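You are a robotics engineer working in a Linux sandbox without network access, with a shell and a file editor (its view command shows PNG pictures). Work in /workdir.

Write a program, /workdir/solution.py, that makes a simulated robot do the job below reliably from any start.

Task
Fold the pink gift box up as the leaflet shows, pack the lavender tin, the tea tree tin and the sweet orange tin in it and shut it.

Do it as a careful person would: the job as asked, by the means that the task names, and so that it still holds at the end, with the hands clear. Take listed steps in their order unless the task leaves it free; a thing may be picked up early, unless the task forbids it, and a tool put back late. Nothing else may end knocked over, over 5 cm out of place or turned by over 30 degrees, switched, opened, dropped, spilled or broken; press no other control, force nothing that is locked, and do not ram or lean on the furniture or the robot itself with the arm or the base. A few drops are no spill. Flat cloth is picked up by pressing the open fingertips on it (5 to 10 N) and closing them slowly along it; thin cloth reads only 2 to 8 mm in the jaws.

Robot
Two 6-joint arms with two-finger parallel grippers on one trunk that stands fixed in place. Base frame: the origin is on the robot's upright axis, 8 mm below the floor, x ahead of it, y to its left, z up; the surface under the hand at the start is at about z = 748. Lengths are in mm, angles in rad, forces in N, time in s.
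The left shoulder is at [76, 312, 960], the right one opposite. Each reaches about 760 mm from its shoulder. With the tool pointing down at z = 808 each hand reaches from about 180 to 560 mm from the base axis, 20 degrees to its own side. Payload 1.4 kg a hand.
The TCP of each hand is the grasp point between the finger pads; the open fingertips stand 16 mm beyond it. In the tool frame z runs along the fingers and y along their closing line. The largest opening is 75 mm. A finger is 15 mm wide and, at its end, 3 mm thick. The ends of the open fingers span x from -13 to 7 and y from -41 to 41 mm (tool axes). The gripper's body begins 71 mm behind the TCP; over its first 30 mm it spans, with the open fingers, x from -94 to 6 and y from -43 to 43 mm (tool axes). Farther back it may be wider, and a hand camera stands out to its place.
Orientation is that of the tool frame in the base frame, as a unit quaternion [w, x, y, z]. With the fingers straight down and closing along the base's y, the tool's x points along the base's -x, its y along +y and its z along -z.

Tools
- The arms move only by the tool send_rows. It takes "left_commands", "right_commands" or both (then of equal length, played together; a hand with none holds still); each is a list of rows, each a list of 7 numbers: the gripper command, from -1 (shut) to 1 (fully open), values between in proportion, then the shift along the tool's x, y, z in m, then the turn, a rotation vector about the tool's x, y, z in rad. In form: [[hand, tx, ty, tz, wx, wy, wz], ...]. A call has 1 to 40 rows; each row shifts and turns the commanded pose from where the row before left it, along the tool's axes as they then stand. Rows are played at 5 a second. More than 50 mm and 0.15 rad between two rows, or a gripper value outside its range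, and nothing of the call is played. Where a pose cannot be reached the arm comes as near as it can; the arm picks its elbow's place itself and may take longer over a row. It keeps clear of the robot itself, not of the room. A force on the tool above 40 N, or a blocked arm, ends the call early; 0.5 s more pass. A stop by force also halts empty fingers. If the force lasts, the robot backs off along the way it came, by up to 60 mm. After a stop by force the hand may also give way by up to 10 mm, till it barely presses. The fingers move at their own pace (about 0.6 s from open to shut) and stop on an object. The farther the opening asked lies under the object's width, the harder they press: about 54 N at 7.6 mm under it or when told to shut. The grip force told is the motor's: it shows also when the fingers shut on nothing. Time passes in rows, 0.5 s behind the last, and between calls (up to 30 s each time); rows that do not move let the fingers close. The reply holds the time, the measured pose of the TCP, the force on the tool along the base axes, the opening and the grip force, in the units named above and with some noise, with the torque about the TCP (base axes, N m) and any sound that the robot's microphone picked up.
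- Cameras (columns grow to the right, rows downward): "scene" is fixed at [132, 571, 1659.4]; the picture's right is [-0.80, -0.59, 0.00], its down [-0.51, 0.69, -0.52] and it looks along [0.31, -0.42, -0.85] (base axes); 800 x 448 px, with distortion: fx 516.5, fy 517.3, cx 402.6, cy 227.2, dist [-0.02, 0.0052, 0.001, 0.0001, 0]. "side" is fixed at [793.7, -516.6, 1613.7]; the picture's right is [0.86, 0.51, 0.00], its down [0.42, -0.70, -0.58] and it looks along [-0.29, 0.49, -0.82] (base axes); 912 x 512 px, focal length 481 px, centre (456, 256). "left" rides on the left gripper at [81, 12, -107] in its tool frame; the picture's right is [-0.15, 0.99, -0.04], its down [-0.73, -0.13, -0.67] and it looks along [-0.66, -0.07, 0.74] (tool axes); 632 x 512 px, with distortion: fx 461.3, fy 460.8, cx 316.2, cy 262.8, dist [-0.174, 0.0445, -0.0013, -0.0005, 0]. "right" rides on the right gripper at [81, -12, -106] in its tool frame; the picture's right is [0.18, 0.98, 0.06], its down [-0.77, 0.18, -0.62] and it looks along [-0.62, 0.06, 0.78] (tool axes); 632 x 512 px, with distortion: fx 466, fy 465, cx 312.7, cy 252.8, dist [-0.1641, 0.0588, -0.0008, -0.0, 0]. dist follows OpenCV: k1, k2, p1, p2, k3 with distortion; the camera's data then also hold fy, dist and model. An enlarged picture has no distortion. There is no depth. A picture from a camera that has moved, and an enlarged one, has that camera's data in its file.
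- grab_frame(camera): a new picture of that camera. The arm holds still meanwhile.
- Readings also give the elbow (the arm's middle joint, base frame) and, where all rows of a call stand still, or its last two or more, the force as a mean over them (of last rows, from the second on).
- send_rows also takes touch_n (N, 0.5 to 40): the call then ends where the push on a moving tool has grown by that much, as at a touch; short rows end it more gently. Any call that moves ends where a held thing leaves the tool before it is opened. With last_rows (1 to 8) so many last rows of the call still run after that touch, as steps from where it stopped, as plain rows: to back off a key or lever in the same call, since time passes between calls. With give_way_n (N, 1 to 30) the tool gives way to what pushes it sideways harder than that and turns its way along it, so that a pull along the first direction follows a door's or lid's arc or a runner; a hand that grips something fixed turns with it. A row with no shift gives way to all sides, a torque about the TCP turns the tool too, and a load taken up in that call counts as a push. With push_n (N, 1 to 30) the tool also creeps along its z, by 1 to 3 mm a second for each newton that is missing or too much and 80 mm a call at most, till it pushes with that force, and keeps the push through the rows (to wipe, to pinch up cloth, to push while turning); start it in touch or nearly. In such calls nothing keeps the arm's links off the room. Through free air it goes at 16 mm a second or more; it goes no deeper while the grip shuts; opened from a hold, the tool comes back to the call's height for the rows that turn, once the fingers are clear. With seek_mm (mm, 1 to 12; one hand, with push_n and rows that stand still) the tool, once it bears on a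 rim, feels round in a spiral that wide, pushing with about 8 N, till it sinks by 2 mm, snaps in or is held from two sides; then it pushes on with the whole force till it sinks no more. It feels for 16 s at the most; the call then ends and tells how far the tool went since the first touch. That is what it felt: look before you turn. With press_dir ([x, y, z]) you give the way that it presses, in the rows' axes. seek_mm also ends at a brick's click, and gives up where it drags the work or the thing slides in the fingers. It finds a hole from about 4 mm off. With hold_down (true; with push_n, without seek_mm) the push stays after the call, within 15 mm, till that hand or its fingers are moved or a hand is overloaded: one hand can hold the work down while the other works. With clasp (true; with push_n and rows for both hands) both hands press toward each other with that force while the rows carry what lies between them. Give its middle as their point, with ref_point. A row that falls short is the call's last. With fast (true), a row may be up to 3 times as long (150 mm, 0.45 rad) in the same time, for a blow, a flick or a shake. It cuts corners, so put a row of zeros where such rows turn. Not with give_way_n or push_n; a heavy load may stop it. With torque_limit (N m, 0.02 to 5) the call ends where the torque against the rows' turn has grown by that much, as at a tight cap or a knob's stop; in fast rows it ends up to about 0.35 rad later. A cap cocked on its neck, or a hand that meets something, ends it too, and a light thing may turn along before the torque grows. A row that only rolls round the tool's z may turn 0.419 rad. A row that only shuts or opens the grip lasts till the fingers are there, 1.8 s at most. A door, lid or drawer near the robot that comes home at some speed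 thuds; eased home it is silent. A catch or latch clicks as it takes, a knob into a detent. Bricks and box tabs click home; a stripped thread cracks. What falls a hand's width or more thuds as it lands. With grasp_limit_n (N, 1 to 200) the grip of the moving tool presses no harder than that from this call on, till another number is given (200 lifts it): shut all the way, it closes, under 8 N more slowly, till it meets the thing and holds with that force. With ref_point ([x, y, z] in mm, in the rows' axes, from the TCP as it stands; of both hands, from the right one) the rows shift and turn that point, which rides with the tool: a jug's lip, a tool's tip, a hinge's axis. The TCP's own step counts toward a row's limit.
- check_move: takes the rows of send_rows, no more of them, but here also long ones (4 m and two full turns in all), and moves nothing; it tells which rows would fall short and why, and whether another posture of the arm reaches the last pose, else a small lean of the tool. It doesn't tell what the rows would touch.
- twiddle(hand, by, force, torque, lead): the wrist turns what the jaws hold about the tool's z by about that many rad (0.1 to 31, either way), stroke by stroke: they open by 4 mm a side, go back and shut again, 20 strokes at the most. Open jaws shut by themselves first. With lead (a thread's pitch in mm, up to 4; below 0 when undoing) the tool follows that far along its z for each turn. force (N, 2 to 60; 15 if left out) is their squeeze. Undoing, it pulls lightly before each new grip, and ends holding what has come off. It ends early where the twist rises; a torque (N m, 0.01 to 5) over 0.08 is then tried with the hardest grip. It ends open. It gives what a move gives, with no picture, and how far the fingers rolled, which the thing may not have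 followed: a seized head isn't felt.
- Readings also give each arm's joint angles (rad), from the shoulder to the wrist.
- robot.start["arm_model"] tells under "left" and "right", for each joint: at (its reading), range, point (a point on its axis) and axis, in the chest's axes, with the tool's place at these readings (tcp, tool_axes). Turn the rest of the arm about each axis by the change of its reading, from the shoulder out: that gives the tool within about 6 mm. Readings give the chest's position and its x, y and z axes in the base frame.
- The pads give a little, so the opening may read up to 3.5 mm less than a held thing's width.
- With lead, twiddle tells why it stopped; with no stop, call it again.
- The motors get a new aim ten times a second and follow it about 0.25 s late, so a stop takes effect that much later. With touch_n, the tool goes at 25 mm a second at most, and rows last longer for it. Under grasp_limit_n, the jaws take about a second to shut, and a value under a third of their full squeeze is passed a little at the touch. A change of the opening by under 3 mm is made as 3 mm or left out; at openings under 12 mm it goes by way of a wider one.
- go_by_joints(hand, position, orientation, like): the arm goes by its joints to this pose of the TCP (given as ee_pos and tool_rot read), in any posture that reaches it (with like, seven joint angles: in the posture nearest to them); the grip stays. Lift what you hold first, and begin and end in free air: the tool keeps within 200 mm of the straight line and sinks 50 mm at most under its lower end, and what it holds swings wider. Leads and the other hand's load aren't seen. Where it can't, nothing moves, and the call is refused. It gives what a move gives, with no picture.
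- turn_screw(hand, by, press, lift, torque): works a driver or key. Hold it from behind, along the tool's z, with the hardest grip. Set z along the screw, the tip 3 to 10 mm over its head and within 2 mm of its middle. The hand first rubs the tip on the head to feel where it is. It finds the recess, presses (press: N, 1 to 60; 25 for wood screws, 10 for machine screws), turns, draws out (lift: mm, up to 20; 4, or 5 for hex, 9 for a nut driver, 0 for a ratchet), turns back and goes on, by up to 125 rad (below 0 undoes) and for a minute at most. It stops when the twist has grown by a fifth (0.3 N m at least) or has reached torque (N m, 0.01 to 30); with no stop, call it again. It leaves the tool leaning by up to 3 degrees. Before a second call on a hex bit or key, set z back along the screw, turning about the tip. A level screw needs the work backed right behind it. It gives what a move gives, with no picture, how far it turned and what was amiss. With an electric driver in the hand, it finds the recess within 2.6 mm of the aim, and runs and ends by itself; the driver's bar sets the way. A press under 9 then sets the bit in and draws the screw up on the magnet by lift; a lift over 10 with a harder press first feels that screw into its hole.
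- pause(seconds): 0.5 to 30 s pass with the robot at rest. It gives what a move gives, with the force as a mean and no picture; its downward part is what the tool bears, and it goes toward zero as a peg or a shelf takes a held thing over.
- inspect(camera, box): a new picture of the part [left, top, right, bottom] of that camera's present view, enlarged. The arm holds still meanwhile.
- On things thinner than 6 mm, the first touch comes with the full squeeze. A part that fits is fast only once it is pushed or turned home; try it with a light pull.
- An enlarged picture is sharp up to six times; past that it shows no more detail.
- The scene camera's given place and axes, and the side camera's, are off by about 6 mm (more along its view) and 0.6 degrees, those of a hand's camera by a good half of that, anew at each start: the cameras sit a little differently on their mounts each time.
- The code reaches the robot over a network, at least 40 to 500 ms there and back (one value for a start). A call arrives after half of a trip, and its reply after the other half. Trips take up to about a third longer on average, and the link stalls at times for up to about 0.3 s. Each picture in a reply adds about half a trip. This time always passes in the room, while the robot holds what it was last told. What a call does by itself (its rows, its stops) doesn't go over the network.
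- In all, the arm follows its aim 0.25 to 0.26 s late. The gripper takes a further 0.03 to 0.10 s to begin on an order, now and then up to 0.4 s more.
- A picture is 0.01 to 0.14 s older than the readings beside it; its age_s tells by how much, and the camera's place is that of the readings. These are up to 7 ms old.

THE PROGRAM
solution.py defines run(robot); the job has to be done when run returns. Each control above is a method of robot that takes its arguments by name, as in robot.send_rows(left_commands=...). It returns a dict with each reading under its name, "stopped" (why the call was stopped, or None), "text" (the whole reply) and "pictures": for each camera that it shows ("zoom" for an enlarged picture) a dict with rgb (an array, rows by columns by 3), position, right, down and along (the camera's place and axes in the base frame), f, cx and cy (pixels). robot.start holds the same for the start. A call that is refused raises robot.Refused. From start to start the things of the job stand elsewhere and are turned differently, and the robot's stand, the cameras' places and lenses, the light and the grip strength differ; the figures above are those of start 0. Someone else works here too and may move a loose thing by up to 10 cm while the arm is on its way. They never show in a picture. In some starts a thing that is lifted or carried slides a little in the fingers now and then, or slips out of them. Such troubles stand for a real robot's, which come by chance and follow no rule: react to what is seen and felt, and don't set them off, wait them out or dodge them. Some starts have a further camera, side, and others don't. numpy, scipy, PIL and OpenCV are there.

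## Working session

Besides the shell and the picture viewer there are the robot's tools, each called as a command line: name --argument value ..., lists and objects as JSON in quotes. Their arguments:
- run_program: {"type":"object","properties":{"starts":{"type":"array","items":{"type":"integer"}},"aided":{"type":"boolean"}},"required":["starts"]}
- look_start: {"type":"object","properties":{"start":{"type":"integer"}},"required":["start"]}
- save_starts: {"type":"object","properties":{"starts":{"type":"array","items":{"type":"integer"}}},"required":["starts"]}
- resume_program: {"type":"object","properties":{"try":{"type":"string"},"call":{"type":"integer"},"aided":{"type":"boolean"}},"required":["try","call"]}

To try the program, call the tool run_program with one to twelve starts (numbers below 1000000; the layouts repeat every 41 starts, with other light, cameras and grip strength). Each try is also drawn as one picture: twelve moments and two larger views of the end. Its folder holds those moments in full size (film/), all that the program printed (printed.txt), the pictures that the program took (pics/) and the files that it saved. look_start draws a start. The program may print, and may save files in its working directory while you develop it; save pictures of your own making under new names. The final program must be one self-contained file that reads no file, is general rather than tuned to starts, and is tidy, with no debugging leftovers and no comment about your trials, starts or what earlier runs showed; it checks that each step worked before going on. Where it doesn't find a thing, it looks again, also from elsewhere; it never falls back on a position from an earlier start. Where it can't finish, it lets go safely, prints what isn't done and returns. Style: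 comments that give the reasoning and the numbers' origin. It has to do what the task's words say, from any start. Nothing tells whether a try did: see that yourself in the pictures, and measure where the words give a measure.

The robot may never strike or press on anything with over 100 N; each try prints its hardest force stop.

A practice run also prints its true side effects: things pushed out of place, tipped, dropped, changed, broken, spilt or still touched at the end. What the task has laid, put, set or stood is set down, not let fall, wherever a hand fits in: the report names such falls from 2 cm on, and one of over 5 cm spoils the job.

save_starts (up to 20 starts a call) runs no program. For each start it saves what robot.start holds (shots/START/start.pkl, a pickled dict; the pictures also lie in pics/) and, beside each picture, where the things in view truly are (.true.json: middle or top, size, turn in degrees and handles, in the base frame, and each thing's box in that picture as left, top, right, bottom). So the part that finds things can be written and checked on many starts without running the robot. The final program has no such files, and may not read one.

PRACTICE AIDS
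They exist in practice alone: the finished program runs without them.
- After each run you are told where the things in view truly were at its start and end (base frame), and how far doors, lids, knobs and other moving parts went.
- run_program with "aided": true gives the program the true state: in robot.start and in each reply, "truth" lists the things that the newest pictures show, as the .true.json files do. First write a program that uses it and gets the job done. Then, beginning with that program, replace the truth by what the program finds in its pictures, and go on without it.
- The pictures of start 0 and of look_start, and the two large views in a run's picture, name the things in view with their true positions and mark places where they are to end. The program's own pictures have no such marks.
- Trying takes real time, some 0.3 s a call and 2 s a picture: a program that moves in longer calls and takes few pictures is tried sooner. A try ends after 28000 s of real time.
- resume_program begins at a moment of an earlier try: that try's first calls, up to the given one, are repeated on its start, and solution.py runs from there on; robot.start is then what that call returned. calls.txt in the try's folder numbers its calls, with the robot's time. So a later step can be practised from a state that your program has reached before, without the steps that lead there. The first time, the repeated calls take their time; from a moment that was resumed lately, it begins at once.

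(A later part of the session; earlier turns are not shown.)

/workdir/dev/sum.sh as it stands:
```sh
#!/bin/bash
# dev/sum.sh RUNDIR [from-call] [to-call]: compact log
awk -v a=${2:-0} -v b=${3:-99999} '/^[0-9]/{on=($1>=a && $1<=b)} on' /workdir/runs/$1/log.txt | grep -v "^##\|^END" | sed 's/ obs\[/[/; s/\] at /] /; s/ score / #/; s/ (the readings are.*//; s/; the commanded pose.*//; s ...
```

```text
truly, parts that move: pink gift box front wall turns from 90 (shut) to 0 (open) degrees: -0 at the start, -2.5 to 90.7 on the way, 89.4 at the end; pink gift box wall top turns from 90 (shut) to 0 (open) degrees: -0 at the start, -0.1 to 99 on the way, 88.9 at the end; pink gift box right side turns from 90 (shut) to 0 (open) degrees: 0 at the start, 0 to 149.4 on the way, 89.7 at the end; pink gift box right front ear turns from 90 (shut) to 0 (open) degrees: -0 at the start, -31.2 to 138.7 on the way, 89.6 at the end; pink gift box inner wall turns from 90 (shut) to 0 (open) degrees: -0 at the start, -0 to 109.3 on the way, 90.2 at the end; pink gift box back wall turns from 90 (shut) to 0 (open) degrees: -0 at the start, -0.4 to 90.5 on the way, 87.2 at the end; pink gift box right back ear turns from 90 (shut) to 0 (open) degrees: 0 at the start, -31.7 to 157.5 on the way, 89.4 at the end; pink gift box left side turns from 90 (shut) to 0 (open) degrees: 0 at the start, 0 to 145.8 on the way, 89.2 at the end

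start 894: the program ran to its end; ended at 2371 s after 1438 calls; force stops 0; side effects: none; picture: runs/114_start894/film.png
truly, at the start (base frame, mm): pink gift box middle [352.0, -161.0, 741.0], turned -159.0 degrees; lavender tin middle [462.0, 55.0, 753.0], turned 179.0 degrees; pink gift box inside top [352.0, -163.0, 742.0], turned -159.0 degrees; tea tree tin middle [445.0, 135.0, 753.0], turned 167.0 degrees; sweet orange tin middle [364.0, 206.0, 753.0], turned 94.0 degrees; pink gift box front wall middle [322.0, -81.0, 741.0], turned to -0.0 degrees (shut 90.0, open 0.0); pink gift box right side middle [239.0, -204.0, 741.0], turned to 0.0 degrees (shut 90.0, open 0.0); pink gift box wall top middle [312.0, -56.0, 741.0], turned to -0.0 degrees (shut 90.0, open 0.0); pink gift box right front ear middle [208.0, -122.0, 741.0], turned to -0.0 degrees (shut 90.0, open 0.0); pink gift box inner wall middle [302.0, -30.0, 741.0], turned to -0.0 degrees (shut 90.0, open 0.0); pink gift box back wall middle [382.0, -242.0, 741.0], turned to -0.0 degrees (shut 90.0, open 0.0); pink gift box right back ear middle [269.0, -284.0, 741.0], turned to 0.0 degrees (shut 90.0, open 0.0); pink gift box left side middle [465.0, -119.0, 741.0], turned to 0.0 degrees (shut 90.0, open 0.0); pink gift box left front ear middle [434.0, -37.0, 741.0], turned to -0.0 degrees (shut 90.0, open 0.0); pink gift box left back ear middle [495.0, -199.0, 741.0], turned to 0.0 degrees (shut 90.0, open 0.0); pink gift box lid middle [410.0, -317.0, 741.0], turned to -0.0 degrees (shut 90.0, open 0.0)
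truly, at the end (base frame, mm): pink gift box middle [375.0, -72.0, 741.0], turned 177.0 degrees; lavender tin middle [434.0, -78.0, 751.0], turned 131.0 degrees; pink gift box inside top [375.0, -74.0, 742.0], turned 177.0 degrees; tea tree tin middle [318.0, -72.0, 751.0], turned -74.0 degrees; sweet orange tin middle [378.0, -76.0, 751.0], turned -148.0 degrees; pink gift box right back ear middle [303.0, -127.0, 765.0], turned to 89.4 degrees (shut 90.0, open 0.0); pink gift box back wall middle [373.0, -135.0, 765.0], turned to 87.2 degrees (shut 90.0, open 0.0); pink gift box left back ear middle [443.0, -134.0, 765.0], turned to 89.4 degrees (shut 90.0, open 0.0); pink gift box lid middle [375.0, -80.0, 791.0], turned to 90.6 degrees (shut 90.0, open 0.0); tin tray middle [432.0, 135.0, 745.0], turned 37.0 degrees; pink gift box right lid wing middle [284.0, -72.0, 774.0], turned to 91.7 degrees (shut 90.0, open 0.0); pink gift box right side middle [279.0, -68.0, 765.0], turned to 90.0 degrees (shut 90.0, open 0.0); pink gift box left lid wing middle [466.0, -80.0, 774.0], turned to 92.5 degrees (shut 90.0, open 0.0); pink gift box left side middle [472.0, -77.0, 765.0], turned to 89.3 degrees (shut 90.0, open 0.0); pink gift box wall top middle [378.0, -14.0, 789.0], turned to 85.3 degrees (shut 90.0, open 0.0); pink gift box lid flap middle [378.0, -22.0, 774.0], turned to 88.7 degrees (shut 90.0, open 0.0)
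truly, parts that move: pink gift box front wall turns from 90 (shut) to 0 (open) degrees: -0 at the start, -2.9 to 90.7 on the way, 89.4 at the end; pink gift box right side turns from 90 (shut) to 0 (open) degrees: 0 at the start, 0 to 155.1 on the way, 90 at the end; pink gift box wall top turns from 90 (shut) to 0 (open) degrees: -0 at the start, -0.1 to 97.3 on the way, 85.3 at the end; pink gift box right front ear turns from 90 (shut) to 0 (open) degrees: -0 at the start, -51.4 to 147.5 on the way, 89.6 at the end; pink gift box inner wall turns from 90 (shut) to 0 (open) degrees: -0 at the start, -0 to 109.5 on the way, 93.8 at the end; pink gift box back wall turns from 90 (shut) to 0 (open) degrees: -0 at the start, -1.7 to 90.6 on the way, 87.2 at the end; pink gift box right back ear turns from 90 (shut) to 0 (open) degrees: 0 at the start, -51.7 to 136.8 on the way, 89.4 at the end; pink gift box left side turns from 90 (shut) to 0 (open) degrees: 0 at the start, 0 to 150.1 on the way, 89.3 at the end

start 899: the program ran to its end; ended at 2469 s after 1269 calls; force stops 0; side effects: none; picture: runs/114_start899/film.png
truly, at the start (base frame, mm): pink gift box middle [372.0, -172.0, 735.0], turned 148.0 degrees; lavender tin middle [366.0, 161.0, 747.0], turned -74.0 degrees; pink gift box inside top [371.0, -174.0, 736.0], turned 148.0 degrees; tea tree tin middle [507.0, 210.0, 747.0], turned -35.0 degrees; sweet orange tin middle [436.0, 178.0, 747.0], turned 1.0 degrees; tin tray middle [440.0, 167.0, 739.0], turned 105.0 degrees; pink gift box right side middle [270.0, -108.0, 735.0], turned to 0.0 degrees (shut 90.0, open 0.0); pink gift box right front ear middle [317.0, -34.0, 735.0], turned to -0.0 degrees (shut 90.0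, open 0.0); pink gift box front wall middle [418.0, -100.0, 735.0], turned to -0.0 degrees (shut 90.0, open 0.0); pink gift box right back ear middle [225.0, -180.0, 735.0], turned to 0.0 degrees (shut 90.0, open 0.0); pink gift box wall top middle [433.0, -77.0, 735.0], turned to -0.0 degrees (shut 90.0, open 0.0); pink gift box back wall middle [327.0, -245.0, 735.0], turned to -0.0 degrees (shut 90.0, open 0.0); pink gift box inner wall middle [447.0, -54.0, 735.0], turned to -0.0 degrees (shut 90.0, open 0.0); pink gift box right lid wing middle [189.0, -257.0, 735.0], turned to 0.0 degrees (shut 90.0, open 0.0); pink gift box lid middle [284.0, -313.0, 735.0], turned to -0.0 degrees (shut 90.0, open 0.0); pink gift box left side middle [474.0, -237.0, 735.0], turned to 0.0 degrees (shut 90.0, open 0.0)
truly, at the end (base frame, mm): pink gift box middle [383.0, -103.0, 735.0], turned 178.0 degrees; lavender tin middle [445.0, -107.0, 745.0], turned -112.0 degrees; pink gift box inside top [383.0, -105.0, 736.0], turned 178.0 degrees; tea tree tin middle [327.0, -104.0, 745.0], turned 55.0 degrees; sweet orange tin middle [385.0, -107.0, 745.0], turned -33.0 degrees; pink gift box right back ear middle [312.0, -159.0, 759.0], turned to 89.4 degrees (shut 90.0, open 0.0); pink gift box back wall middle [382.0, -166.0, 759.0], turned to 87.4 degrees (shut 90.0, open 0.0); pink gift box left back ear middle [451.0, -163.0, 759.0], turned to 89.4 degrees (shut 90.0, open 0.0); pink gift box lid middle [383.0, -110.0, 783.0], turned to 92.6 degrees (shut 90.0, open 0.0); pink gift box right lid wing middle [292.0, -105.0, 765.0], turned to 90.8 degrees (shut 90.0, open 0.0); tin tray middle [440.0, 167.0, 739.0], turned 105.0 degrees; pink gift box right side middle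 [287.0, -100.0, 759.0], turned to 90.1 degrees (shut 90.0, open 0.0); pink gift box left lid wing middle [475.0, -110.0, 765.0], turned to 91.5 degrees (shut 90.0, open 0.0); pink gift box left side middle [480.0, -106.0, 759.0], turned to 90.0 degrees (shut 90.0, open 0.0); pink gift box wall top middle [385.0, -44.0, 783.0], turned to 88.0 degrees (shut 90.0, open 0.0); pink gift box lid flap middle [385.0, -53.0, 763.0], turned to 87.0 degrees (shut 90.0, open 0.0)
truly, parts that move: pink gift box right side turns from 90 (shut) to 0 (open) degrees: 0 at the start, 0 to 153.1 on the way, 90.1 at the end; pink gift box right front ear turns from 90 (shut) to 0 (open) degrees: -0 at the start, -46.8 to 157.3 on the way, 89.6 at the end; pink gift box front wall turns from 90 (shut) to 0 (open) degrees: -0 at the start, -1.4 to 90.8 on the way, 89.4 at the end; pink gift box right back ear turns from 90 (shut) to 0 (open) degrees: 0 at the start, -47.2 to 147.1 on the way, 89.4 at the end; pink gift box wall top turns from 90 (shut) to 0 (open) degrees: -0 at the start, -0.1 to 98.2 on the way, 88 at the end; pink gift box back wall turns from 90 (shut) to 0 (open) degrees: -0 at the start, -1 to 90.6 on the way, 87.4 at the end; pink gift box inner wall turns from 90 (shut) to 0 (open) degrees: -0 at the start, -0 to 110.4 on the way, 91.2 at the end; pink gift box right lid wing turns from 90 (shut) to 0 (open) degrees: 0 at the start, 0 to 156.8 on the way, 90.8 at the end

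start 915: the program ran to its end; ended at 2390 s after 1424 calls; force stops 0; side effects: none; picture: runs/114_start915/film.png
truly, at the start (base frame, mm): pink gift box middle [339.0, -30.0, 735.0], turned 175.0 degrees; lavender tin middle [376.0, 262.0, 747.0], turned 176.0 degrees; pink gift box inside top [339.0, -32.0, 737.0], turned 175.0 degrees; tea tree tin middle [330.0, 328.0, 747.0], turned -95.0 degrees; sweet orange tin middle [330.0, 430.0, 747.0], turned 76.0 degrees; pink gift box right front ear middle [226.0, 66.0, 735.0], turned to -0.0 degrees (shut 90.0, open 0.0); pink gift box right side middle [219.0, -21.0, 735.0], turned to 0.0 degrees (shut 90.0, open 0.0); pink gift box front wall middle [346.0, 55.0, 735.0], turned to -0.0 degrees (shut 90.0, open 0.0); pink gift box wall top middle [348.0, 82.0, 735.0], turned to -0.0 degrees (shut 90.0, open 0.0); pink gift box inner wall middle [350.0, 109.0, 735.0], turned to -0.0 degrees (shut 90.0, open 0.0); pink gift box right back ear middle [212.0, -106.0, 735.0], turned to 0.0 degrees (shut 90.0, open 0.0); pink gift box back wall middle [332.0, -116.0, 735.0], turned to -0.0 degrees (shut 90.0, open 0.0); pink gift box left front ear middle [466.0, 47.0, 735.0], turned to -0.0 degrees (shut 90.0, open 0.0); pink gift box left side middle [459.0, -40.0, 735.0], turned to 0.0 degrees (shut 90.0, open 0.0); tin tray middle [355.0, 331.0, 739.0], turned 7.0 degrees; pink gift box right lid wing middle [217.0, -190.0, 735.0], turned to 0.0 degrees (shut 90.0, open 0.0)
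truly, at the end (base frame, mm): pink gift box middle [389.0, -73.0, 735.0], turned 178.0 degrees; lavender tin middle [448.0, -78.0, 745.0], turned -143.0 degrees; pink gift box inside top [389.0, -75.0, 737.0], turned 178.0 degrees; tea tree tin middle [330.0, -75.0, 745.0], turned -82.0 degrees; sweet orange tin middle [386.0, -78.0, 745.0], turned -31.0 degrees; tin tray middle [355.0, 331.0, 739.0], turned 7.0 degrees; pink gift box right back ear middle [317.0, -129.0, 759.0], turned to 89.4 degrees (shut 90.0, open 0.0); pink gift box back wall middle [386.0, -136.0, 759.0], turned to 87.2 degrees (shut 90.0, open 0.0); pink gift box left back ear middle [456.0, -134.0, 759.0], turned to 89.4 degrees (shut 90.0, open 0.0); pink gift box lid middle [388.0, -80.0, 785.0], turned to 90.9 degrees (shut 90.0, open 0.0); pink gift box right lid wing middle [297.0, -73.0, 768.0], turned to 91.1 degrees (shut 90.0, open 0.0); pink gift box right side middle [292.0, -69.0, 759.0], turned to 90.0 degrees (shut 90.0, open 0.0); box leaflet middle [669.0, 367.0, 866.0], turned -80.0 degrees; pink gift box left lid wing middle [481.0, -81.0, 768.0], turned to 88.6 degrees (shut 90.0, open 0.0); pink gift box left side middle [485.0, -77.0, 759.0], turned to 89.4 degrees (shut 90.0, open 0.0); pink gift box wall top middle [391.0, -15.0, 783.0], turned to 86.9 degrees (shut 90.0, open 0.0)
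truly, parts that move: pink gift box right front ear turns from 90 (shut) to 0 (open) degrees: -0 at the start, -35.7 to 138.1 on the way, 89.6 at the end; pink gift box right side turns from 90 (shut) to 0 (open) degrees: 0 at the start, 0 to 150.8 on the way, 90 at the end; pink gift box front wall turns from 90 (shut) to 0 (open) degrees: -0 at the start, -2.3 to 90.9 on the way, 89.4 at the end; pink gift box wall top turns from 90 (shut) to 0 (open) degrees: -0 at the start, -0.1 to 98.5 on the way, 86.9 at the end; pink gift box inner wall turns from 90 (shut) to 0 (open) degrees: -0 at the start, -0 to 110.3 on the way, 92.2 at the end; pink gift box right back ear turns from 90 (shut) to 0 (open) degrees: 0 at the start, -36.2 to 147.6 on the way, 89.4 at the end; pink gift box back wall turns from 90 (shut) to 0 (open) degrees: -0 at the start, -0.3 to 90.6 on the way, 87.2 at the end; pink gift box left front ear turns from 90 (shut) to 0 (open) degrees: -0 at the start, -28.6 to 146.8 on the way, 89.6 at the end
Backing off: the lavender tin is not where it was

start 934: the program ran to its end; ended at 2335 s after 1360 calls; force stops 0; side effects: none; picture: runs/114_start934/film.png
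truly, at the start (base frame, mm): pink gift box middle [489.0, -137.0, 750.0], turned -173.0 degrees; lavender tin middle [535.0, 169.0, 762.0], turned -45.0 degrees; pink gift box inside top [489.0, -138.0, 751.0], turned -173.0 degrees; tea tree tin middle [370.0, 260.0, 762.0], turned 139.0 degrees; sweet orange tin middle [443.0, 233.0, 762.0], turned -138.0 degrees; pink gift box right side middle [369.0, -151.0, 750.0], turned to 0.0 degrees (shut 90.0, open 0.0); pink gift box right front ear middle [359.0, -64.0, 750.0], turned to -0.0 degrees (shut 90.0, open 0.0); tin tray middle [458.0, 230.0, 754.0], turned 66.0 degrees; pink gift box right back ear middle [379.0, -235.0, 750.0], turned to 0.0 degrees (shut 90.0, open 0.0); pink gift box front wall middle [479.0, -51.0, 750.0], turned to -0.0 degrees (shut 90.0, open 0.0); pink gift box wall top middle [476.0, -24.0, 750.0], turned to -0.0 degrees (shut 90.0, open 0.0); pink gift box inner wall middle [472.0, 3.0, 750.0], turned to -0.0 degrees (shut 90.0, open 0.0); pink gift box back wall middle [499.0, -222.0, 750.0], turned to -0.0 degrees (shut 90.0, open 0.0); pink gift box right lid wing middle [400.0, -317.0, 750.0], turned to 0.0 degrees (shut 90.0, open 0.0); pink gift box lid middle [508.0, -302.0, 750.0], turned to -0.0 degrees (shut 90.0, open 0.0); pink gift box left side middle [609.0, -123.0, 750.0], turned to 0.0 degrees (shut 90.0, open 0.0)
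truly, at the end (base frame, mm): pink gift box middle [383.0, -92.0, 750.0], turned 177.0 degrees; lavender tin middle [436.0, -98.0, 760.0], turned -77.0 degrees; pink gift box inside top [383.0, -94.0, 751.0], turned 177.0 degrees; tea tree tin middle [327.0, -94.0, 760.0], turned 149.0 degrees; sweet orange tin middle [382.0, -96.0, 760.0], turned -14.0 degrees; pink gift box right back ear middle [311.0, -147.0, 774.0], turned to 89.4 degrees (shut 90.0, open 0.0); tin tray middle [458.0, 230.0, 754.0], turned 66.0 degrees; pink gift box back wall middle [380.0, -155.0, 774.0], turned to 87.1 degrees (shut 90.0, open 0.0); pink gift box left back ear middle [450.0, -154.0, 774.0], turned to 89.4 degrees (shut 90.0, open 0.0); pink gift box lid middle [383.0, -99.0, 801.0], turned to 89.9 degrees (shut 90.0, open 0.0); pink gift box right lid wing middle [292.0, -92.0, 783.0], turned to 92.0 degrees (shut 90.0, open 0.0); pink gift box right side middle [287.0, -88.0, 774.0], turned to 90.0 degrees (shut 90.0, open 0.0); pink gift box left lid wing middle [474.0, -100.0, 783.0], turned to 92.7 degrees (shut 90.0, open 0.0); pink gift box left side middle [479.0, -97.0, 774.0], turned to 90.1 degrees (shut 90.0, open 0.0); pink gift box lid flap middle [386.0, -42.0, 784.0], turned to 89.2 degrees (shut 90.0, open 0.0); pink gift box wall top middle [386.0, -34.0, 798.0], turned to 90.5 degrees (shut 90.0, open 0.0)
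truly, parts that move: pink gift box right side turns from 90 (shut) to 0 (open) degrees: 0 at the start, 0 to 153.8 on the way, 90 at the end; pink gift box right front ear turns from 90 (shut) to 0 (open) degrees: -0 at the start, -46.7 to 138 on the way, 89.6 at the end; pink gift box right back ear turns from 90 (shut) to 0 (open) degrees: 0 at the start, -47.1 to 157.3 on the way, 89.4 at the end; pink gift box front wall turns from 90 (shut) to 0 (open) degrees: -0 at the start, -3.1 to 90.6 on the way, 89.4 at the end; pink gift box wall top turns from 90 (shut) to 0 (open) degrees: -0 at the start, -0 to 97.6 on the way, 90.5 at the end; pink gift box inner wall turns from 90 (shut) to 0 (open) degrees: -0 at the start, -0 to 110.2 on the way, 88.7 at the end; pink gift box back wall turns from 90 (shut) to 0 (open) degrees: -0 at the start, -0.5 to 90.6 on the way, 87.1 at the end; pink gift box right lid wing turns from 90 (shut) to 0 (open) degrees: 0 at the start, 0 to 158.1 on the way, 92 at the end

start 937: the program ran to its end; ended at 2786 s after 1364 calls; force stops 0; side effects: none; picture: runs/114_start937/film.png
truly, at the start (base frame, mm): pink gift box middle [444.0, -183.0, 741.0], turned 173.0 degrees; lavender tin middle [528.0, 256.0, 753.0], turned 138.0 degrees; pink gift box inside top [444.0, -185.0, 742.0], turned 173.0 degrees; tea tree tin middle [515.0, 177.0, 753.0], turned 164.0 degrees; sweet orange tin middle [485.0, 120.0, 753.0], turned 59.0 degrees; pink gift box right front ear middle [335.0, -81.0, 741.0], turned to -0.0 degrees (shut 90.0, open 0.0); pink gift box right side middle [324.0, -168.0, 741.0], turned to 0.0 degrees (shut 90.0, open 0.0); pink gift box front wall middle [455.0, -98.0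, 741.0], turned to -0.0 degrees (shut 90.0, open 0.0); pink gift box wall top middle [458.0, -71.0, 741.0], turned to -0.0 degrees (shut 90.0, open 0.0); pink gift box right back ear middle [314.0, -253.0, 741.0], turned to 0.0 degrees (shut 90.0, open 0.0); pink gift box inner wall middle [462.0, -44.0, 741.0], turned to -0.0 degrees (shut 90.0, open 0.0); pink gift box back wall middle [434.0, -268.0, 741.0], turned to -0.0 degrees (shut 90.0, open 0.0); pink gift box right lid wing middle [314.0, -337.0, 741.0], turned to 0.0 degrees (shut 90.0, open 0.0); pink gift box left front ear middle [575.0, -111.0, 741.0], turned to -0.0 degrees (shut 90.0, open 0.0); pink gift box left side middle [564.0, -198.0, 741.0], turned to 0.0 degrees (shut 90.0, open 0.0); pink gift box lid middle [424.0, -348.0, 741.0], turned to -0.0 degrees (shut 90.0, open 0.0)
truly, at the end (base frame, mm): pink gift box middle [375.0, -135.0, 741.0], turned 178.0 degrees; lavender tin middle [433.0, -143.0, 751.0], turned 96.0 degrees; pink gift box inside top [375.0, -137.0, 742.0], turned 178.0 degrees; tea tree tin middle [319.0, -136.0, 751.0], turned 107.0 degrees; sweet orange tin middle [379.0, -138.0, 751.0], turned 107.0 degrees; pink gift box right back ear middle [304.0, -191.0, 765.0], turned to 89.4 degrees (shut 90.0, open 0.0); pink gift box back wall middle [373.0, -198.0, 765.0], turned to 87.4 degrees (shut 90.0, open 0.0); pink gift box lid middle [375.0, -142.0, 788.0], turned to 93.2 degrees (shut 90.0, open 0.0); pink gift box left back ear middle [443.0, -196.0, 765.0], turned to 89.4 degrees (shut 90.0, open 0.0); pink gift box right lid wing middle [284.0, -137.0, 771.0], turned to 93.2 degrees (shut 90.0, open 0.0); pink gift box right side middle [279.0, -132.0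, 765.0], turned to 90.3 degrees (shut 90.0, open 0.0); pink gift box left lid wing middle [467.0, -143.0, 771.0], turned to 91.5 degrees (shut 90.0, open 0.0); pink gift box left side middle [472.0, -138.0, 765.0], turned to 89.5 degrees (shut 90.0, open 0.0); tin tray middle [512.0, 192.0, 745.0], turned 175.0 degrees; pink gift box wall top middle [377.0, -77.0, 789.0], turned to 87.6 degrees (shut 90.0, open 0.0); pink gift box lid flap middle [377.0, -85.0, 768.0], turned to 86.5 degrees (shut 90.0, open 0.0)
truly, parts that move: pink gift box right front ear turns from 90 (shut) to 0 (open) degrees: -0 at the start, -75.6 to 136.2 on the way, 89.6 at the end; pink gift box right side turns from 90 (shut) to 0 (open) degrees: 0 at the start, 0 to 161.3 on the way, 90.3 at the end; pink gift box front wall turns from 90 (shut) to 0 (open) degrees: -0 at the start, -2.7 to 91.3 on the way, 89.4 at the end; pink gift box wall top turns from 90 (shut) to 0 (open) degrees: -0 at the start, -0.1 to 98.2 on the way, 87.6 at the end; pink gift box right back ear turns from 90 (shut) to 0 (open) degrees: 0 at the start, -75.7 to 157 on the way, 89.4 at the end; pink gift box inner wall turns from 90 (shut) to 0 (open) degrees: -0 at the start, -0 to 109.6 on the way, 91.6 at the end; pink gift box back wall turns from 90 (shut) to 0 (open) degrees: -0 at the start, -0.4 to 90.5 on the way, 87.4 at the end; pink gift box right lid wing turns from 90 (shut) to 0 (open) degrees: 0 at the start, 0 to 159.1 on the way, 93.2 at the end

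start 941: the program ran to its end; ended at 2001 s after 1274 calls; force stops 0; side effects: none; picture: runs/114_start941/film.png
truly, at the start (base frame, mm): pink gift box middle [511.0, -197.0, 741.0], turned 143.0 degrees; lavender tin middle [361.0, 117.0, 753.0], turned 18.0 degrees; pink gift box inside top [510.0, -198.0, 743.0], turned 143.0 degrees; tea tree tin middle [443.0, 123.0, 753.0], turned 22.0 degrees; sweet orange tin middle [523.0, 175.0, 753.0], turned -161.0 degrees; pink gift box right back ear middle [364.0, -192.0, 741.0], turned to 0.0 degrees (shut 90.0, open 0.0); tin tray middle [454.0, 144.0, 745.0], turned 104.0 degrees; pink gift box right side middle [415.0, -124.0, 741.0], turned to 0.0 degrees (shut 90.0, open 0.0); pink gift box right lid wing middle [322.0, -265.0, 741.0], turned to 0.0 degrees (shut 90.0, open 0.0); pink gift box right front ear middle [468.0, -54.0, 741.0], turned to -0.0 degrees (shut 90.0, open 0.0); pink gift box back wall middle [459.0, -265.0, 741.0], turned to -0.0 degrees (shut 90.0, open 0.0); pink gift box lid middle [410.0, -329.0, 741.0], turned to -0.0 degrees (shut 90.0, open 0.0); pink gift box lid flap middle [364.0, -390.0, 741.0], turned to 0.0 degrees (shut 90.0, open 0.0); pink gift box front wall middle [563.0, -129.0, 741.0], turned to -0.0 degrees (shut 90.0, open 0.0); pink gift box wall top middle [579.0, -107.0, 741.0], turned to -0.0 degrees (shut 90.0, open 0.0); pink gift box inner wall middle [596.0, -85.0, 741.0], turned to -0.0 degrees (shut 90.0, open 0.0)
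truly, at the end (base frame, mm): pink gift box middle [391.0, -84.0, 741.0], turned 178.0 degrees; lavender tin middle [440.0, -88.0, 751.0], turned -28.0 degrees; pink gift box inside top [391.0, -86.0, 743.0], turned 178.0 degrees; tea tree tin middle [334.0, -87.0, 751.0], turned 127.0 degrees; sweet orange tin middle [387.0, -88.0, 751.0], turned -60.0 degrees; pink gift box right back ear middle [320.0, -140.0, 765.0], turned to 89.4 degrees (shut 90.0, open 0.0); pink gift box back wall middle [389.0, -147.0, 765.0], turned to 87.2 degrees (shut 90.0, open 0.0); pink gift box left back ear middle [459.0, -145.0, 766.0], turned to 89.4 degrees (shut 90.0, open 0.0); pink gift box lid middle [391.0, -91.0, 791.0], turned to 91.2 degrees (shut 90.0, open 0.0); pink gift box right lid wing middle [299.0, -85.0, 773.0], turned to 91.6 degrees (shut 90.0, open 0.0); pink gift box right side middle [295.0, -81.0, 765.0], turned to 90.5 degrees (shut 90.0, open 0.0); tin tray middle [454.0, 144.0, 745.0], turned 104.0 degrees; pink gift box left lid wing middle [482.0, -91.0, 773.0], turned to 92.3 degrees (shut 90.0, open 0.0); pink gift box left side middle [488.0, -88.0, 765.0], turned to 89.4 degrees (shut 90.0, open 0.0); pink gift box wall top middle [393.0, -26.0, 789.0], turned to 88.4 degrees (shut 90.0, open 0.0); pink gift box lid flap middle [393.0, -34.0, 773.0], turned to 88.2 degrees (shut 90.0, open 0.0)
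truly, parts that move: pink gift box right back ear turns from 90 (shut) to 0 (open) degrees: 0 at the start, -76.2 to 156.6 on the way, 89.4 at the end; pink gift box right side turns from 90 (shut) to 0 (open) degrees: 0 at the start, 0 to 160.2 on the way, 90.5 at the end; pink gift box right lid wing turns from 90 (shut) to 0 (open) degrees: 0 at the start, 0 to 158.2 on the way, 91.6 at the end; pink gift box right front ear turns from 90 (shut) to 0 (open) degrees: -0 at the start, -76.2 to 135.4 on the way, 89.6 at the end; pink gift box back wall turns from 90 (shut) to 0 (open) degrees: -0 at the start, -0.4 to 90.6 on the way, 87.2 at the end; pink gift box lid turns from 90 (shut) to 0 (open) degrees: -0 at the start, -0.1 to 91.7 on the way, 91.2 at the end; pink gift box lid flap turns from 90 (shut) to 0 (open) degrees: 0 at the start, 0 to 127.1 on the way, 88.2 at the end; pink gift box front wall turns from 90 (shut) to 0 (open) degrees: -0 at the start, -2.7 to 91 on the way, 89.4 at the end

start 942: the program ran to its end; ended at 2683 s after 1516 calls; force stops 0; side effects: none; picture: runs/114_start942/film.png
truly, at the start (base frame, mm): pink gift box middle [354.0, -193.0, 733.0], turned 155.0 degrees; lavender tin middle [367.0, 90.0, 745.0], turned -68.0 degrees; pink gift box inside top [353.0, -194.0, 734.0], turned 155.0 degrees; tea tree tin middle [312.0, 40.0, 745.0], turned 5.0 degrees; sweet orange tin middle [431.0, 160.0, 745.0], turned -4.0 degrees; tin tray middle [361.0, 114.0, 737.0], turned 133.0 degrees; pink gift box back wall middle [318.0, -271.0, 733.0], turned to -0.0 degrees (shut 90.0, open 0.0); pink gift box front wall middle [390.0, -115.0, 733.0], turned to -0.0 degrees (shut 90.0, open 0.0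); pink gift box right side middle [245.0, -142.0, 733.0], turned to 0.0 degrees (shut 90.0, open 0.0); pink gift box wall top middle [402.0, -90.0, 733.0], turned to -0.0 degrees (shut 90.0, open 0.0); pink gift box left side middle [464.0, -244.0, 733.0], turned to 0.0 degrees (shut 90.0, open 0.0); pink gift box right back ear middle [209.0, -219.0, 733.0], turned to 0.0 degrees (shut 90.0, open 0.0); pink gift box left back ear middle [427.0, -321.0, 733.0], turned to 0.0 degrees (shut 90.0, open 0.0); pink gift box lid middle [284.0, -344.0, 733.0], turned to -0.0 degrees (shut 90.0, open 0.0); pink gift box right front ear middle [282.0, -63.0, 733.0], turned to -0.0 degrees (shut 90.0, open 0.0); pink gift box inner wall middle [413.0, -66.0, 733.0], turned to -0.0 degrees (shut 90.0, open 0.0)
truly, at the end (base frame, mm): pink gift box middle [392.0, -144.0, 733.0], turned 174.0 degrees; lavender tin middle [446.0, -153.0, 743.0], turned -175.0 degrees; pink gift box inside top [392.0, -145.0, 734.0], turned 174.0 degrees; tea tree tin middle [336.0, -144.0, 743.0], turned -49.0 degrees; sweet orange tin middle [392.0, -146.0, 743.0], turned 52.0 degrees; pink gift box right back ear middle [317.0, -195.0, 757.0], turned to 89.4 degrees (shut 90.0, open 0.0); pink gift box back wall middle [386.0, -206.0, 757.0], turned to 87.3 degrees (shut 90.0, open 0.0); pink gift box lid middle [392.0, -151.0, 782.0], turned to 91.7 degrees (shut 90.0, open 0.0); pink gift box left back ear middle [456.0, -209.0, 757.0], turned to 89.4 degrees (shut 90.0, open 0.0); pink gift box right lid wing middle [302.0, -139.0, 764.0], turned to 93.8 degrees (shut 90.0, open 0.0); pink gift box right side middle [296.0, -134.0, 757.0], turned to 89.9 degrees (shut 90.0, open 0.0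); pink gift box left lid wing middle [482.0, -157.0, 764.0], turned to 93.6 degrees (shut 90.0, open 0.0); tin tray middle [361.0, 114.0, 737.0], turned 133.0 degrees; pink gift box left side middle [488.0, -153.0, 757.0], turned to 89.9 degrees (shut 90.0, open 0.0); pink gift box wall top middle [398.0, -85.0, 781.0], turned to 86.1 degrees (shut 90.0, open 0.0); pink gift box lid flap middle [397.0, -94.0, 763.0], turned to 87.8 degrees (shut 90.0, open 0.0)
truly, parts that move: pink gift box back wall turns from 90 (shut) to 0 (open) degrees: -0 at the start, -0.6 to 90.6 on the way, 87.3 at the end; pink gift box front wall turns from 90 (shut) to 0 (open) degrees: -0 at the start, -2.1 to 90.8 on the way, 89.4 at the end; pink gift box right side turns from 90 (shut) to 0 (open) degrees: 0 at the start, 0 to 155.5 on the way, 89.9 at the end; pink gift box wall top turns from 90 (shut) to 0 (open) degrees: -0 at the start, -0.1 to 96.7 on the way, 86.1 at the end; pink gift box left side turns from 90 (shut) to 0 (open) degrees: 0 at the start, 0 to 153.8 on the way, 89.9 at the end; pink gift box right back ear turns from 90 (shut) to 0 (open) degrees: 0 at the start, -53.3 to 147.5 on the way, 89.4 at the end; pink gift box left back ear turns from 90 (shut) to 0 (open) degrees: 0 at the start, -49.5 to 137.7 on the way, 89.4 at the end; pink gift box lid turns from 90 (shut) to 0 (open) degrees: -0 at the start, -0.1 to 92.1 on the way, 91.7 at the end
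```

```bash
cd /workdir && cat dev/final.sh && dev/final.sh && wc solution.py && grep -n -i -E "truth|DEV|debug|trial|start [0-9]|run [0-9]" solution.py | head -30; awk 'length>120' solution.py | wc -l
```

```text
#!/bin/bash
# builds the final solution.py
cd /workdir; cat src/*.py | grep -v "# DEV$" > solution.py; python3 -m py_compile solution.py && wc -l solution.py && awk 'length>120' solution.py
2720 solution.py
  2720  17213 133986 solution.py
0
```

```bash
cd /workdir && grep -h leant runs/114*/log.txt | head; ls runs | tail -15; dev/sum.sh 114_start870 | head -80
```

```text
112_start879
112_start882
112_start894
112_start899
113_start870
114_start865
114_start870
114_start878
114_start894
114_start899
114_start915
114_start934
114_start937
114_start941
114_start942

71 RAISE_PANEL s- 163 0 #21 [9] 320,-172,148 s-=22/25^54
101 RAISE_PANEL s- 163 0 #22 [11] 319,-171,148 s-=79^116
135 RAISE_PANEL s- 173 0 #20 [11] 319,-172,148 s-=89^145 fe-=-14 be-=-14
169 CARRY 375,-165,162 () #24 [4] 374,-166,162
190 RAISE_PANEL s+ 163 0 #14 [9] 378,-167,161 s+=25^53
220 RAISE_PANEL s+ 163 0 #16 [9] 377,-166,162 s+=82^136
252 RAISE_PANEL s+ 173 0 #20 [18] 376,-165,162 s+=89^145 fe+=-19 be+=-19
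293 CARRY 375,-180,166 () #24 [4] 376,-179,166
314 FOLD_EAR fe+ #13 [11] 375,-178,166 fe+=30
364 FOLD_EAR fe+ #28 [9] 375,-178,166 fe+=87
408 CARRY 345,-195,170 () #24 [4] 343,-194,170
427 FOLD_EAR fe- #13 [11] 347,-195,173 fe-=85
481 CARRY 375,-165,170 () #24 [4] 373,-166,170
500 FOLD_EAR be+ #18 [15] 373,-167,171 be+=89
554 CARRY 355,-165,170 () #24 [4] 357,-162,170
575 FOLD_EAR be- #20 [13] 357,-162,170 be-=87
629 CARRY 375,-180,166 () #24 [4] 375,-178,167
650 RAISE_PANEL inner 50 0 #15 [18] 373,-194,167 top=0/5^19 inner=20/12^32 fe-=74 [11] 373,-194,167
700 FOLD_EAR fe- #16 [13] 374,-196,167 fe-=91
752 CARRY 355,-240,158 () #24 [4] 356,-237,159
773 ROLL_FRONT #10  !! 855 heard: click, click [11] 357,-236,158 front=89 top=77/80^99 inner=103/99^110 fe+=90
879 PRESS_FRONT #22 [11] 358,-237,158 top=90/92 inner=90/87
908 CARRY 425,-60,170 () #24 [4] 424,-59,169
929 RAISE_PANEL w+ 159 0 #17 [11] 424,-59,169 w+=39^71
961 RAISE_PANEL w+ 159 0 #17 [9] 423,-58,169 w+=90^158
993 CARRY 355,-75,174 () #24 [4] 356,-75,174
1014 RAISE_PANEL w- 159 0 #17 [9] 346,-67,171 w-=27^64
1044 RAISE_PANEL w- 159 0 #19 [11] 347,-67,171 w-=92^156
1078 RAISE_PANEL flap 121 0 #17 [11] 350,-46,171 flap=31^64
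1110 RAISE_PANEL flap 121 0 #18 [11] 351,-46,170 flap=72^126 [11] 351,-46,170
1155 CARRY 385,-135,178 () #24 [4] 385,-134,178
1176 LIFT_BACK #16 [13] 384,-134,178 back=14^23
1228 CARRY 365,-120,178 () #25 [8] 369,-119,178
1255 RAISE_BACK #8 [13] 368,-119,178 back=43
1310 PACK_TIN lavender tin True #9 [4] 368,-119,178
1374 PACK_TIN tea tree tin True #15 [4] 368,-118,178
1448 PACK_TIN sweet orange tin True #15 [4] 368,-118,178
1608 CARRY 385,-180,174 () #25 [4] 386,-179,174 top=90 inner=90
1629 CLOSE_LID #15 TROUBLE the flap stands on the front wall [ 'close_lid', 'tuck_flap'] [13] 387,-173,174 back=50^91 lid=33^61
1689 CLOSE_LID #14 [11] 385,-176,174 front=85/89 back=91/87 lid=91/93 flap=88^118 s+=92/90 be-=90 UNDONE []
```

```bash
cd /workdir && cp solution.py dev/final_115.py && head -40 solution.py
```

```text
"""Fold the pink gift box, pack the three tins in it and shut it.

The order is the leaflet's: sides up, ears in, the front wall rolled over the ears until its tabs
click, the lid's wings and flap, the back wall, the tins, and the lid with its flap tucked in.

The arms are soft, and several degrees off their readings. So the edges of a model of the box are
matched to every picture, which corrects the arms, the cameras, the box's place and its creases at
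once; and forces are made by commanding the joints beyond their goal. After each step the box is
looked over, and a step that has not worked is tried again. Units are mm, rad and N.
"""

import contextlib
import functools
import itertools
import re

import cv2
import numpy as np

rad = np.radians
X, Y, Z = np.eye(3)


class Failed(Exception):
    """A step did not work out."""


def unit(v):
    v = np.asarray(v, float)
    return v / np.maximum(np.linalg.norm(v, axis=-1, keepdims=True), 1e-9)


def rot(vector):
    """Rotation matrix of a rotation vector."""
    return cv2.Rodrigues(np.asarray(vector, float))[0]


def rotvec(matrix):
    return cv2.Rodrigues(np.ascontiguousarray(matrix, float))[0].ravel()
```

run_program --starts '[1025,1029,1032,1035,1039,1042,1045,1049,1052,1056,1059,1063]'

```text
start 1025: the program ran to its end; ended at 2241 s after 1270 calls; force stops 0; side effects: none; picture: runs/115_start1025/film.png
truly, at the start (base frame, mm): pink gift box middle [417.0, -132.0, 741.0], turned -137.0 degrees; lavender tin middle [503.0, 106.0, 753.0], turned -173.0 degrees; pink gift box inside top [418.0, -133.0, 742.0], turned -137.0 degrees; tea tree tin middle [528.0, 195.0, 753.0], turned -112.0 degrees; sweet orange tin middle [489.0, 283.0, 753.0], turned -107.0 degrees; pink gift box right front ear middle [269.0, -150.0, 741.0], turned to -0.0 degrees (shut 90.0, open 0.0); pink gift box front wall middle [358.0, -69.0, 741.0], turned to -0.0 degrees (shut 90.0, open 0.0); pink gift box right side middle [328.0, -214.0, 741.0], turned to 0.0 degrees (shut 90.0, open 0.0); pink gift box wall top middle [340.0, -49.0, 741.0], turned to -0.0 degrees (shut 90.0, open 0.0); pink gift box inner wall middle [321.0, -30.0, 741.0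], turned to -0.0 degrees (shut 90.0, open 0.0); pink gift box right back ear middle [387.0, -277.0, 741.0], turned to 0.0 degrees (shut 90.0, open 0.0); pink gift box back wall middle [475.0, -195.0, 741.0], turned to -0.0 degrees (shut 90.0, open 0.0); pink gift box left front ear middle [445.0, 14.0, 741.0], turned to -0.0 degrees (shut 90.0, open 0.0); pink gift box left side middle [505.0, -50.0, 741.0], turned to 0.0 degrees (shut 90.0, open 0.0); pink gift box right lid wing middle [452.0, -331.0, 741.0], turned to 0.0 degrees (shut 90.0, open 0.0); pink gift box lid middle [530.0, -254.0, 741.0], turned to -0.0 degrees (shut 90.0, open 0.0)
truly, at the end (base frame, mm): pink gift box middle [393.0, -44.0, 741.0], turned 178.0 degrees; lavender tin middle [449.0, -51.0, 751.0], turned -57.0 degrees; pink gift box inside top [393.0, -46.0, 742.0], turned 178.0 degrees; tea tree tin middle [334.0, -45.0, 751.0], turned -1.0 degrees; sweet orange tin middle [391.0, -47.0, 751.0], turned -106.0 degrees; pink gift box right back ear middle [321.0, -100.0, 765.0], turned to 89.4 degrees (shut 90.0, open 0.0); pink gift box back wall middle [390.0, -107.0, 765.0], turned to 87.1 degrees (shut 90.0, open 0.0); tin tray middle [515.0, 210.0, 745.0], turned -174.0 degrees; pink gift box left back ear middle [460.0, -105.0, 765.0], turned to 89.4 degrees (shut 90.0, open 0.0); pink gift box lid middle [392.0, -51.0, 791.0], turned to 90.2 degrees (shut 90.0, open 0.0); pink gift box right lid wing middle [300.0, -44.0, 774.0], turned to 89.2 degrees (shut 90.0, open 0.0); pink gift box right side middle [296.0, -40.0, 765.0], turned to 89.6 degrees (shut 90.0, open 0.0); pink gift box left lid wing middle [485.0, -51.0, 774.0], turned to 89.8 degrees (shut 90.0, open 0.0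); pink gift box wall top middle [395.0, 15.0, 789.0], turned to 87.3 degrees (shut 90.0, open 0.0); pink gift box right front ear middle [327.0, 17.0, 765.0], turned to 89.6 degrees (shut 90.0, open 0.0); pink gift box left side middle [489.0, -48.0, 765.0], turned to 89.3 degrees (shut 90.0, open 0.0)
truly, parts that move: pink gift box right front ear turns from 90 (shut) to 0 (open) degrees: -0 at the start, -31 to 147.4 on the way, 89.6 at the end; pink gift box front wall turns from 90 (shut) to 0 (open) degrees: -0 at the start, -2.2 to 90.8 on the way, 89.4 at the end; pink gift box right side turns from 90 (shut) to 0 (open) degrees: 0 at the start, 0 to 149.3 on the way, 89.6 at the end; pink gift box wall top turns from 90 (shut) to 0 (open) degrees: -0 at the start, -0.1 to 98.7 on the way, 87.3 at the end; pink gift box inner wall turns from 90 (shut) to 0 (open) degrees: -0 at the start, -0 to 109.6 on the way, 91.9 at the end; pink gift box right back ear turns from 90 (shut) to 0 (open) degrees: 0 at the start, -31.5 to 138.2 on the way, 89.4 at the end; pink gift box back wall turns from 90 (shut) to 0 (open) degrees: -0 at the start, -1.2 to 90.5 on the way, 87.1 at the end; pink gift box left front ear turns from 90 (shut) to 0 (open) degrees: -0 at the start, -24.3 to 148.5 on the way, 89.6 at the end
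The box is folded, packed and shut.

start 1029: the program ran to its end; ended at 2427 s after 1335 calls; force stops 0; side effects: none; picture: runs/115_start1029/film.png
truly, at the start (base frame, mm): pink gift box middle [441.0, 113.0, 742.0], turned -155.0 degrees; lavender tin middle [506.0, 437.0, 754.0], turned -20.0 degrees; pink gift box inside top [442.0, 112.0, 743.0], turned -155.0 degrees; tea tree tin middle [351.0, 356.0, 754.0], turned -77.0 degrees; sweet orange tin middle [410.0, 424.0, 754.0], turned -13.0 degrees; pink gift box right side middle [332.0, 61.0, 742.0], turned to 0.0 degrees (shut 90.0, open 0.0); tin tray middle [417.0, 399.0, 746.0], turned -63.0 degrees; pink gift box right back ear middle [369.0, -15.0, 742.0], turned to 0.0 degrees (shut 90.0, open 0.0); pink gift box right front ear middle [295.0, 140.0, 742.0], turned to -0.0 degrees (shut 90.0, open 0.0); pink gift box inner wall middle [381.0, 240.0, 742.0], turned to -0.0 degrees (shut 90.0, open 0.0); pink gift box wall top middle [392.0, 215.0, 742.0], turned to -0.0 degrees (shut 90.0, open 0.0); pink gift box right lid wing middle [415.0, -86.0, 742.0], turned to 0.0 degrees (shut 90.0, open 0.0); pink gift box front wall middle [404.0, 191.0, 742.0], turned to -0.0 degrees (shut 90.0, open 0.0); pink gift box back wall middle [478.0, 36.0, 742.0], turned to -0.0 degrees (shut 90.0, open 0.0); pink gift box left front ear middle [512.0, 244.0, 742.0], turned to -0.0 degrees (shut 90.0, open 0.0); pink gift box lid middle [513.0, -37.0, 742.0], turned to -0.0 degrees (shut 90.0, open 0.0)
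truly, at the end (base frame, mm): pink gift box middle [399.0, -24.0, 742.0], turned 170.0 degrees; lavender tin middle [454.0, -40.0, 752.0], turned 57.0 degrees; pink gift box inside top [399.0, -26.0, 743.0], turned 170.0 degrees; tea tree tin middle [341.0, -20.0, 752.0], turned 0.0 degrees; sweet orange tin middle [395.0, -30.0, 752.0], turned 59.0 degrees; tin tray middle [417.0, 399.0, 746.0], turned -63.0 degrees; pink gift box back wall middle [388.0, -86.0, 766.0], turned to 87.2 degrees (shut 90.0, open 0.0); pink gift box right back ear middle [320.0, -70.0, 766.0], turned to 89.4 degrees (shut 90.0, open 0.0); pink gift box left back ear middle [457.0, -94.0, 766.0], turned to 89.4 degrees (shut 90.0, open 0.0); pink gift box right front ear middle [343.0, 45.0, 766.0], turned to 89.6 degrees (shut 90.0, open 0.0); pink gift box wall top middle [410.0, 33.0, 790.0], turned to 84.9 degrees (shut 90.0, open 0.0); pink gift box lid middle [398.0, -32.0, 791.0], turned to 91.0 degrees (shut 90.0, open 0.0); pink gift box front wall middle [410.0, 36.0, 766.0], turned to 89.4 degrees (shut 90.0, open 0.0); pink gift box lid flap middle [408.0, 25.0, 774.0], turned to 88.4 degrees (shut 90.0, open 0.0); pink gift box inner wall middle [409.0, 29.0, 767.0], turned to 94.2 degrees (shut 90.0, open 0.0); pink gift box right lid wing middle [309.0, -12.0, 774.0], turned to 92.4 degrees (shut 90.0, open 0.0)
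truly, parts that move: pink gift box right side turns from 90 (shut) to 0 (open) degrees: 0 at the start, 0 to 151.2 on the way, 90 at the end; pink gift box right back ear turns from 90 (shut) to 0 (open) degrees: 0 at the start, -39.3 to 147.5 on the way, 89.4 at the end; pink gift box right front ear turns from 90 (shut) to 0 (open) degrees: -0 at the start, -38.9 to 138.1 on the way, 89.6 at the end; pink gift box inner wall turns from 90 (shut) to 0 (open) degrees: -0 at the start, -0 to 109.2 on the way, 94.2 at the end; pink gift box wall top turns from 90 (shut) to 0 (open) degrees: -0 at the start, -0 to 98.2 on the way, 84.9 at the end; pink gift box right lid wing turns from 90 (shut) to 0 (open) degrees: 0 at the start, 0 to 159.2 on the way, 92.4 at the end; pink gift box front wall turns from 90 (shut) to 0 (open) degrees: -0 at the start, -2.5 to 90.6 on the way, 89.4 at the end; pink gift box back wall turns from 90 (shut) to 0 (open) degrees: -0 at the start, -2.4 to 90.6 on the way, 87.2 at the end
The box is folded, packed and shut.

start 1032: the program ran to its end; ended at 1961 s after 1233 calls; force stops 0; side effects: none; picture: runs/115_start1032/film.png
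truly, at the start (base frame, mm): pink gift box middle [390.0, -213.0, 744.0], turned 180.0 degrees; lavender tin middle [417.0, 137.0, 756.0], turned 120.0 degrees; pink gift box inside top [390.0, -215.0, 746.0], turned 180.0 degrees; tea tree tin middle [481.0, 30.0, 756.0], turned -178.0 degrees; sweet orange tin middle [365.0, 187.0, 756.0], turned -170.0 degrees; pink gift box right side middle [270.0, -212.0, 744.0], turned to 0.0 degrees (shut 90.0, open 0.0); pink gift box right back ear middle [269.0, -297.0, 744.0], turned to 0.0 degrees (shut 90.0, open 0.0); pink gift box back wall middle [390.0, -299.0, 744.0], turned to -0.0 degrees (shut 90.0, open 0.0); pink gift box right front ear middle [270.0, -125.0, 744.0], turned to -0.0 degrees (shut 90.0, open 0.0); pink gift box front wall middle [391.0, -127.0, 744.0], turned to -0.0 degrees (shut 90.0, open 0.0); pink gift box wall top middle [391.0, -100.0, 744.0], turned to -0.0 degrees (shut 90.0, open 0.0); pink gift box right lid wing middle [279.0, -381.0, 744.0], turned to 0.0 degrees (shut 90.0, open 0.0); pink gift box lid middle [389.0, -379.0, 744.0], turned to -0.0 degrees (shut 90.0, open 0.0); pink gift box inner wall middle [391.0, -73.0, 744.0], turned to -0.0 degrees (shut 90.0, open 0.0); pink gift box left side middle [511.0, -214.0, 744.0], turned to 0.0 degrees (shut 90.0, open 0.0); pink gift box left back ear middle [510.0, -299.0, 744.0], turned to 0.0 degrees (shut 90.0, open 0.0)
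truly, at the end (base frame, mm): pink gift box middle [385.0, -132.0, 744.0], turned 178.0 degrees; lavender tin middle [438.0, -139.0, 754.0], turned 76.0 degrees; pink gift box inside top [385.0, -134.0, 746.0], turned 178.0 degrees; tea tree tin middle [328.0, -133.0, 754.0], turned -99.0 degrees; sweet orange tin middle [382.0, -135.0, 754.0], turned 160.0 degrees; pink gift box right back ear middle [314.0, -188.0, 768.0], turned to 89.4 degrees (shut 90.0, open 0.0); pink gift box back wall middle [383.0, -195.0, 768.0], turned to 87.3 degrees (shut 90.0, open 0.0); pink gift box lid middle [385.0, -139.0, 792.0], turned to 92.5 degrees (shut 90.0, open 0.0); pink gift box left back ear middle [452.0, -193.0, 768.0], turned to 89.4 degrees (shut 90.0, open 0.0); pink gift box right lid wing middle [294.0, -133.0, 775.0], turned to 92.8 degrees (shut 90.0, open 0.0); pink gift box right side middle [289.0, -129.0, 768.0], turned to 90.0 degrees (shut 90.0, open 0.0); pink gift box left lid wing middle [476.0, -140.0, 775.0], turned to 92.3 degrees (shut 90.0, open 0.0); pink gift box left side middle [482.0, -136.0, 768.0], turned to 90.0 degrees (shut 90.0, open 0.0); pink gift box wall top middle [387.0, -74.0, 792.0], turned to 89.7 degrees (shut 90.0, open 0.0); tin tray middle [421.0, 112.0, 748.0], turned -135.0 degrees; pink gift box lid flap middle [387.0, -82.0, 773.0], turned to 87.0 degrees (shut 90.0, open 0.0)
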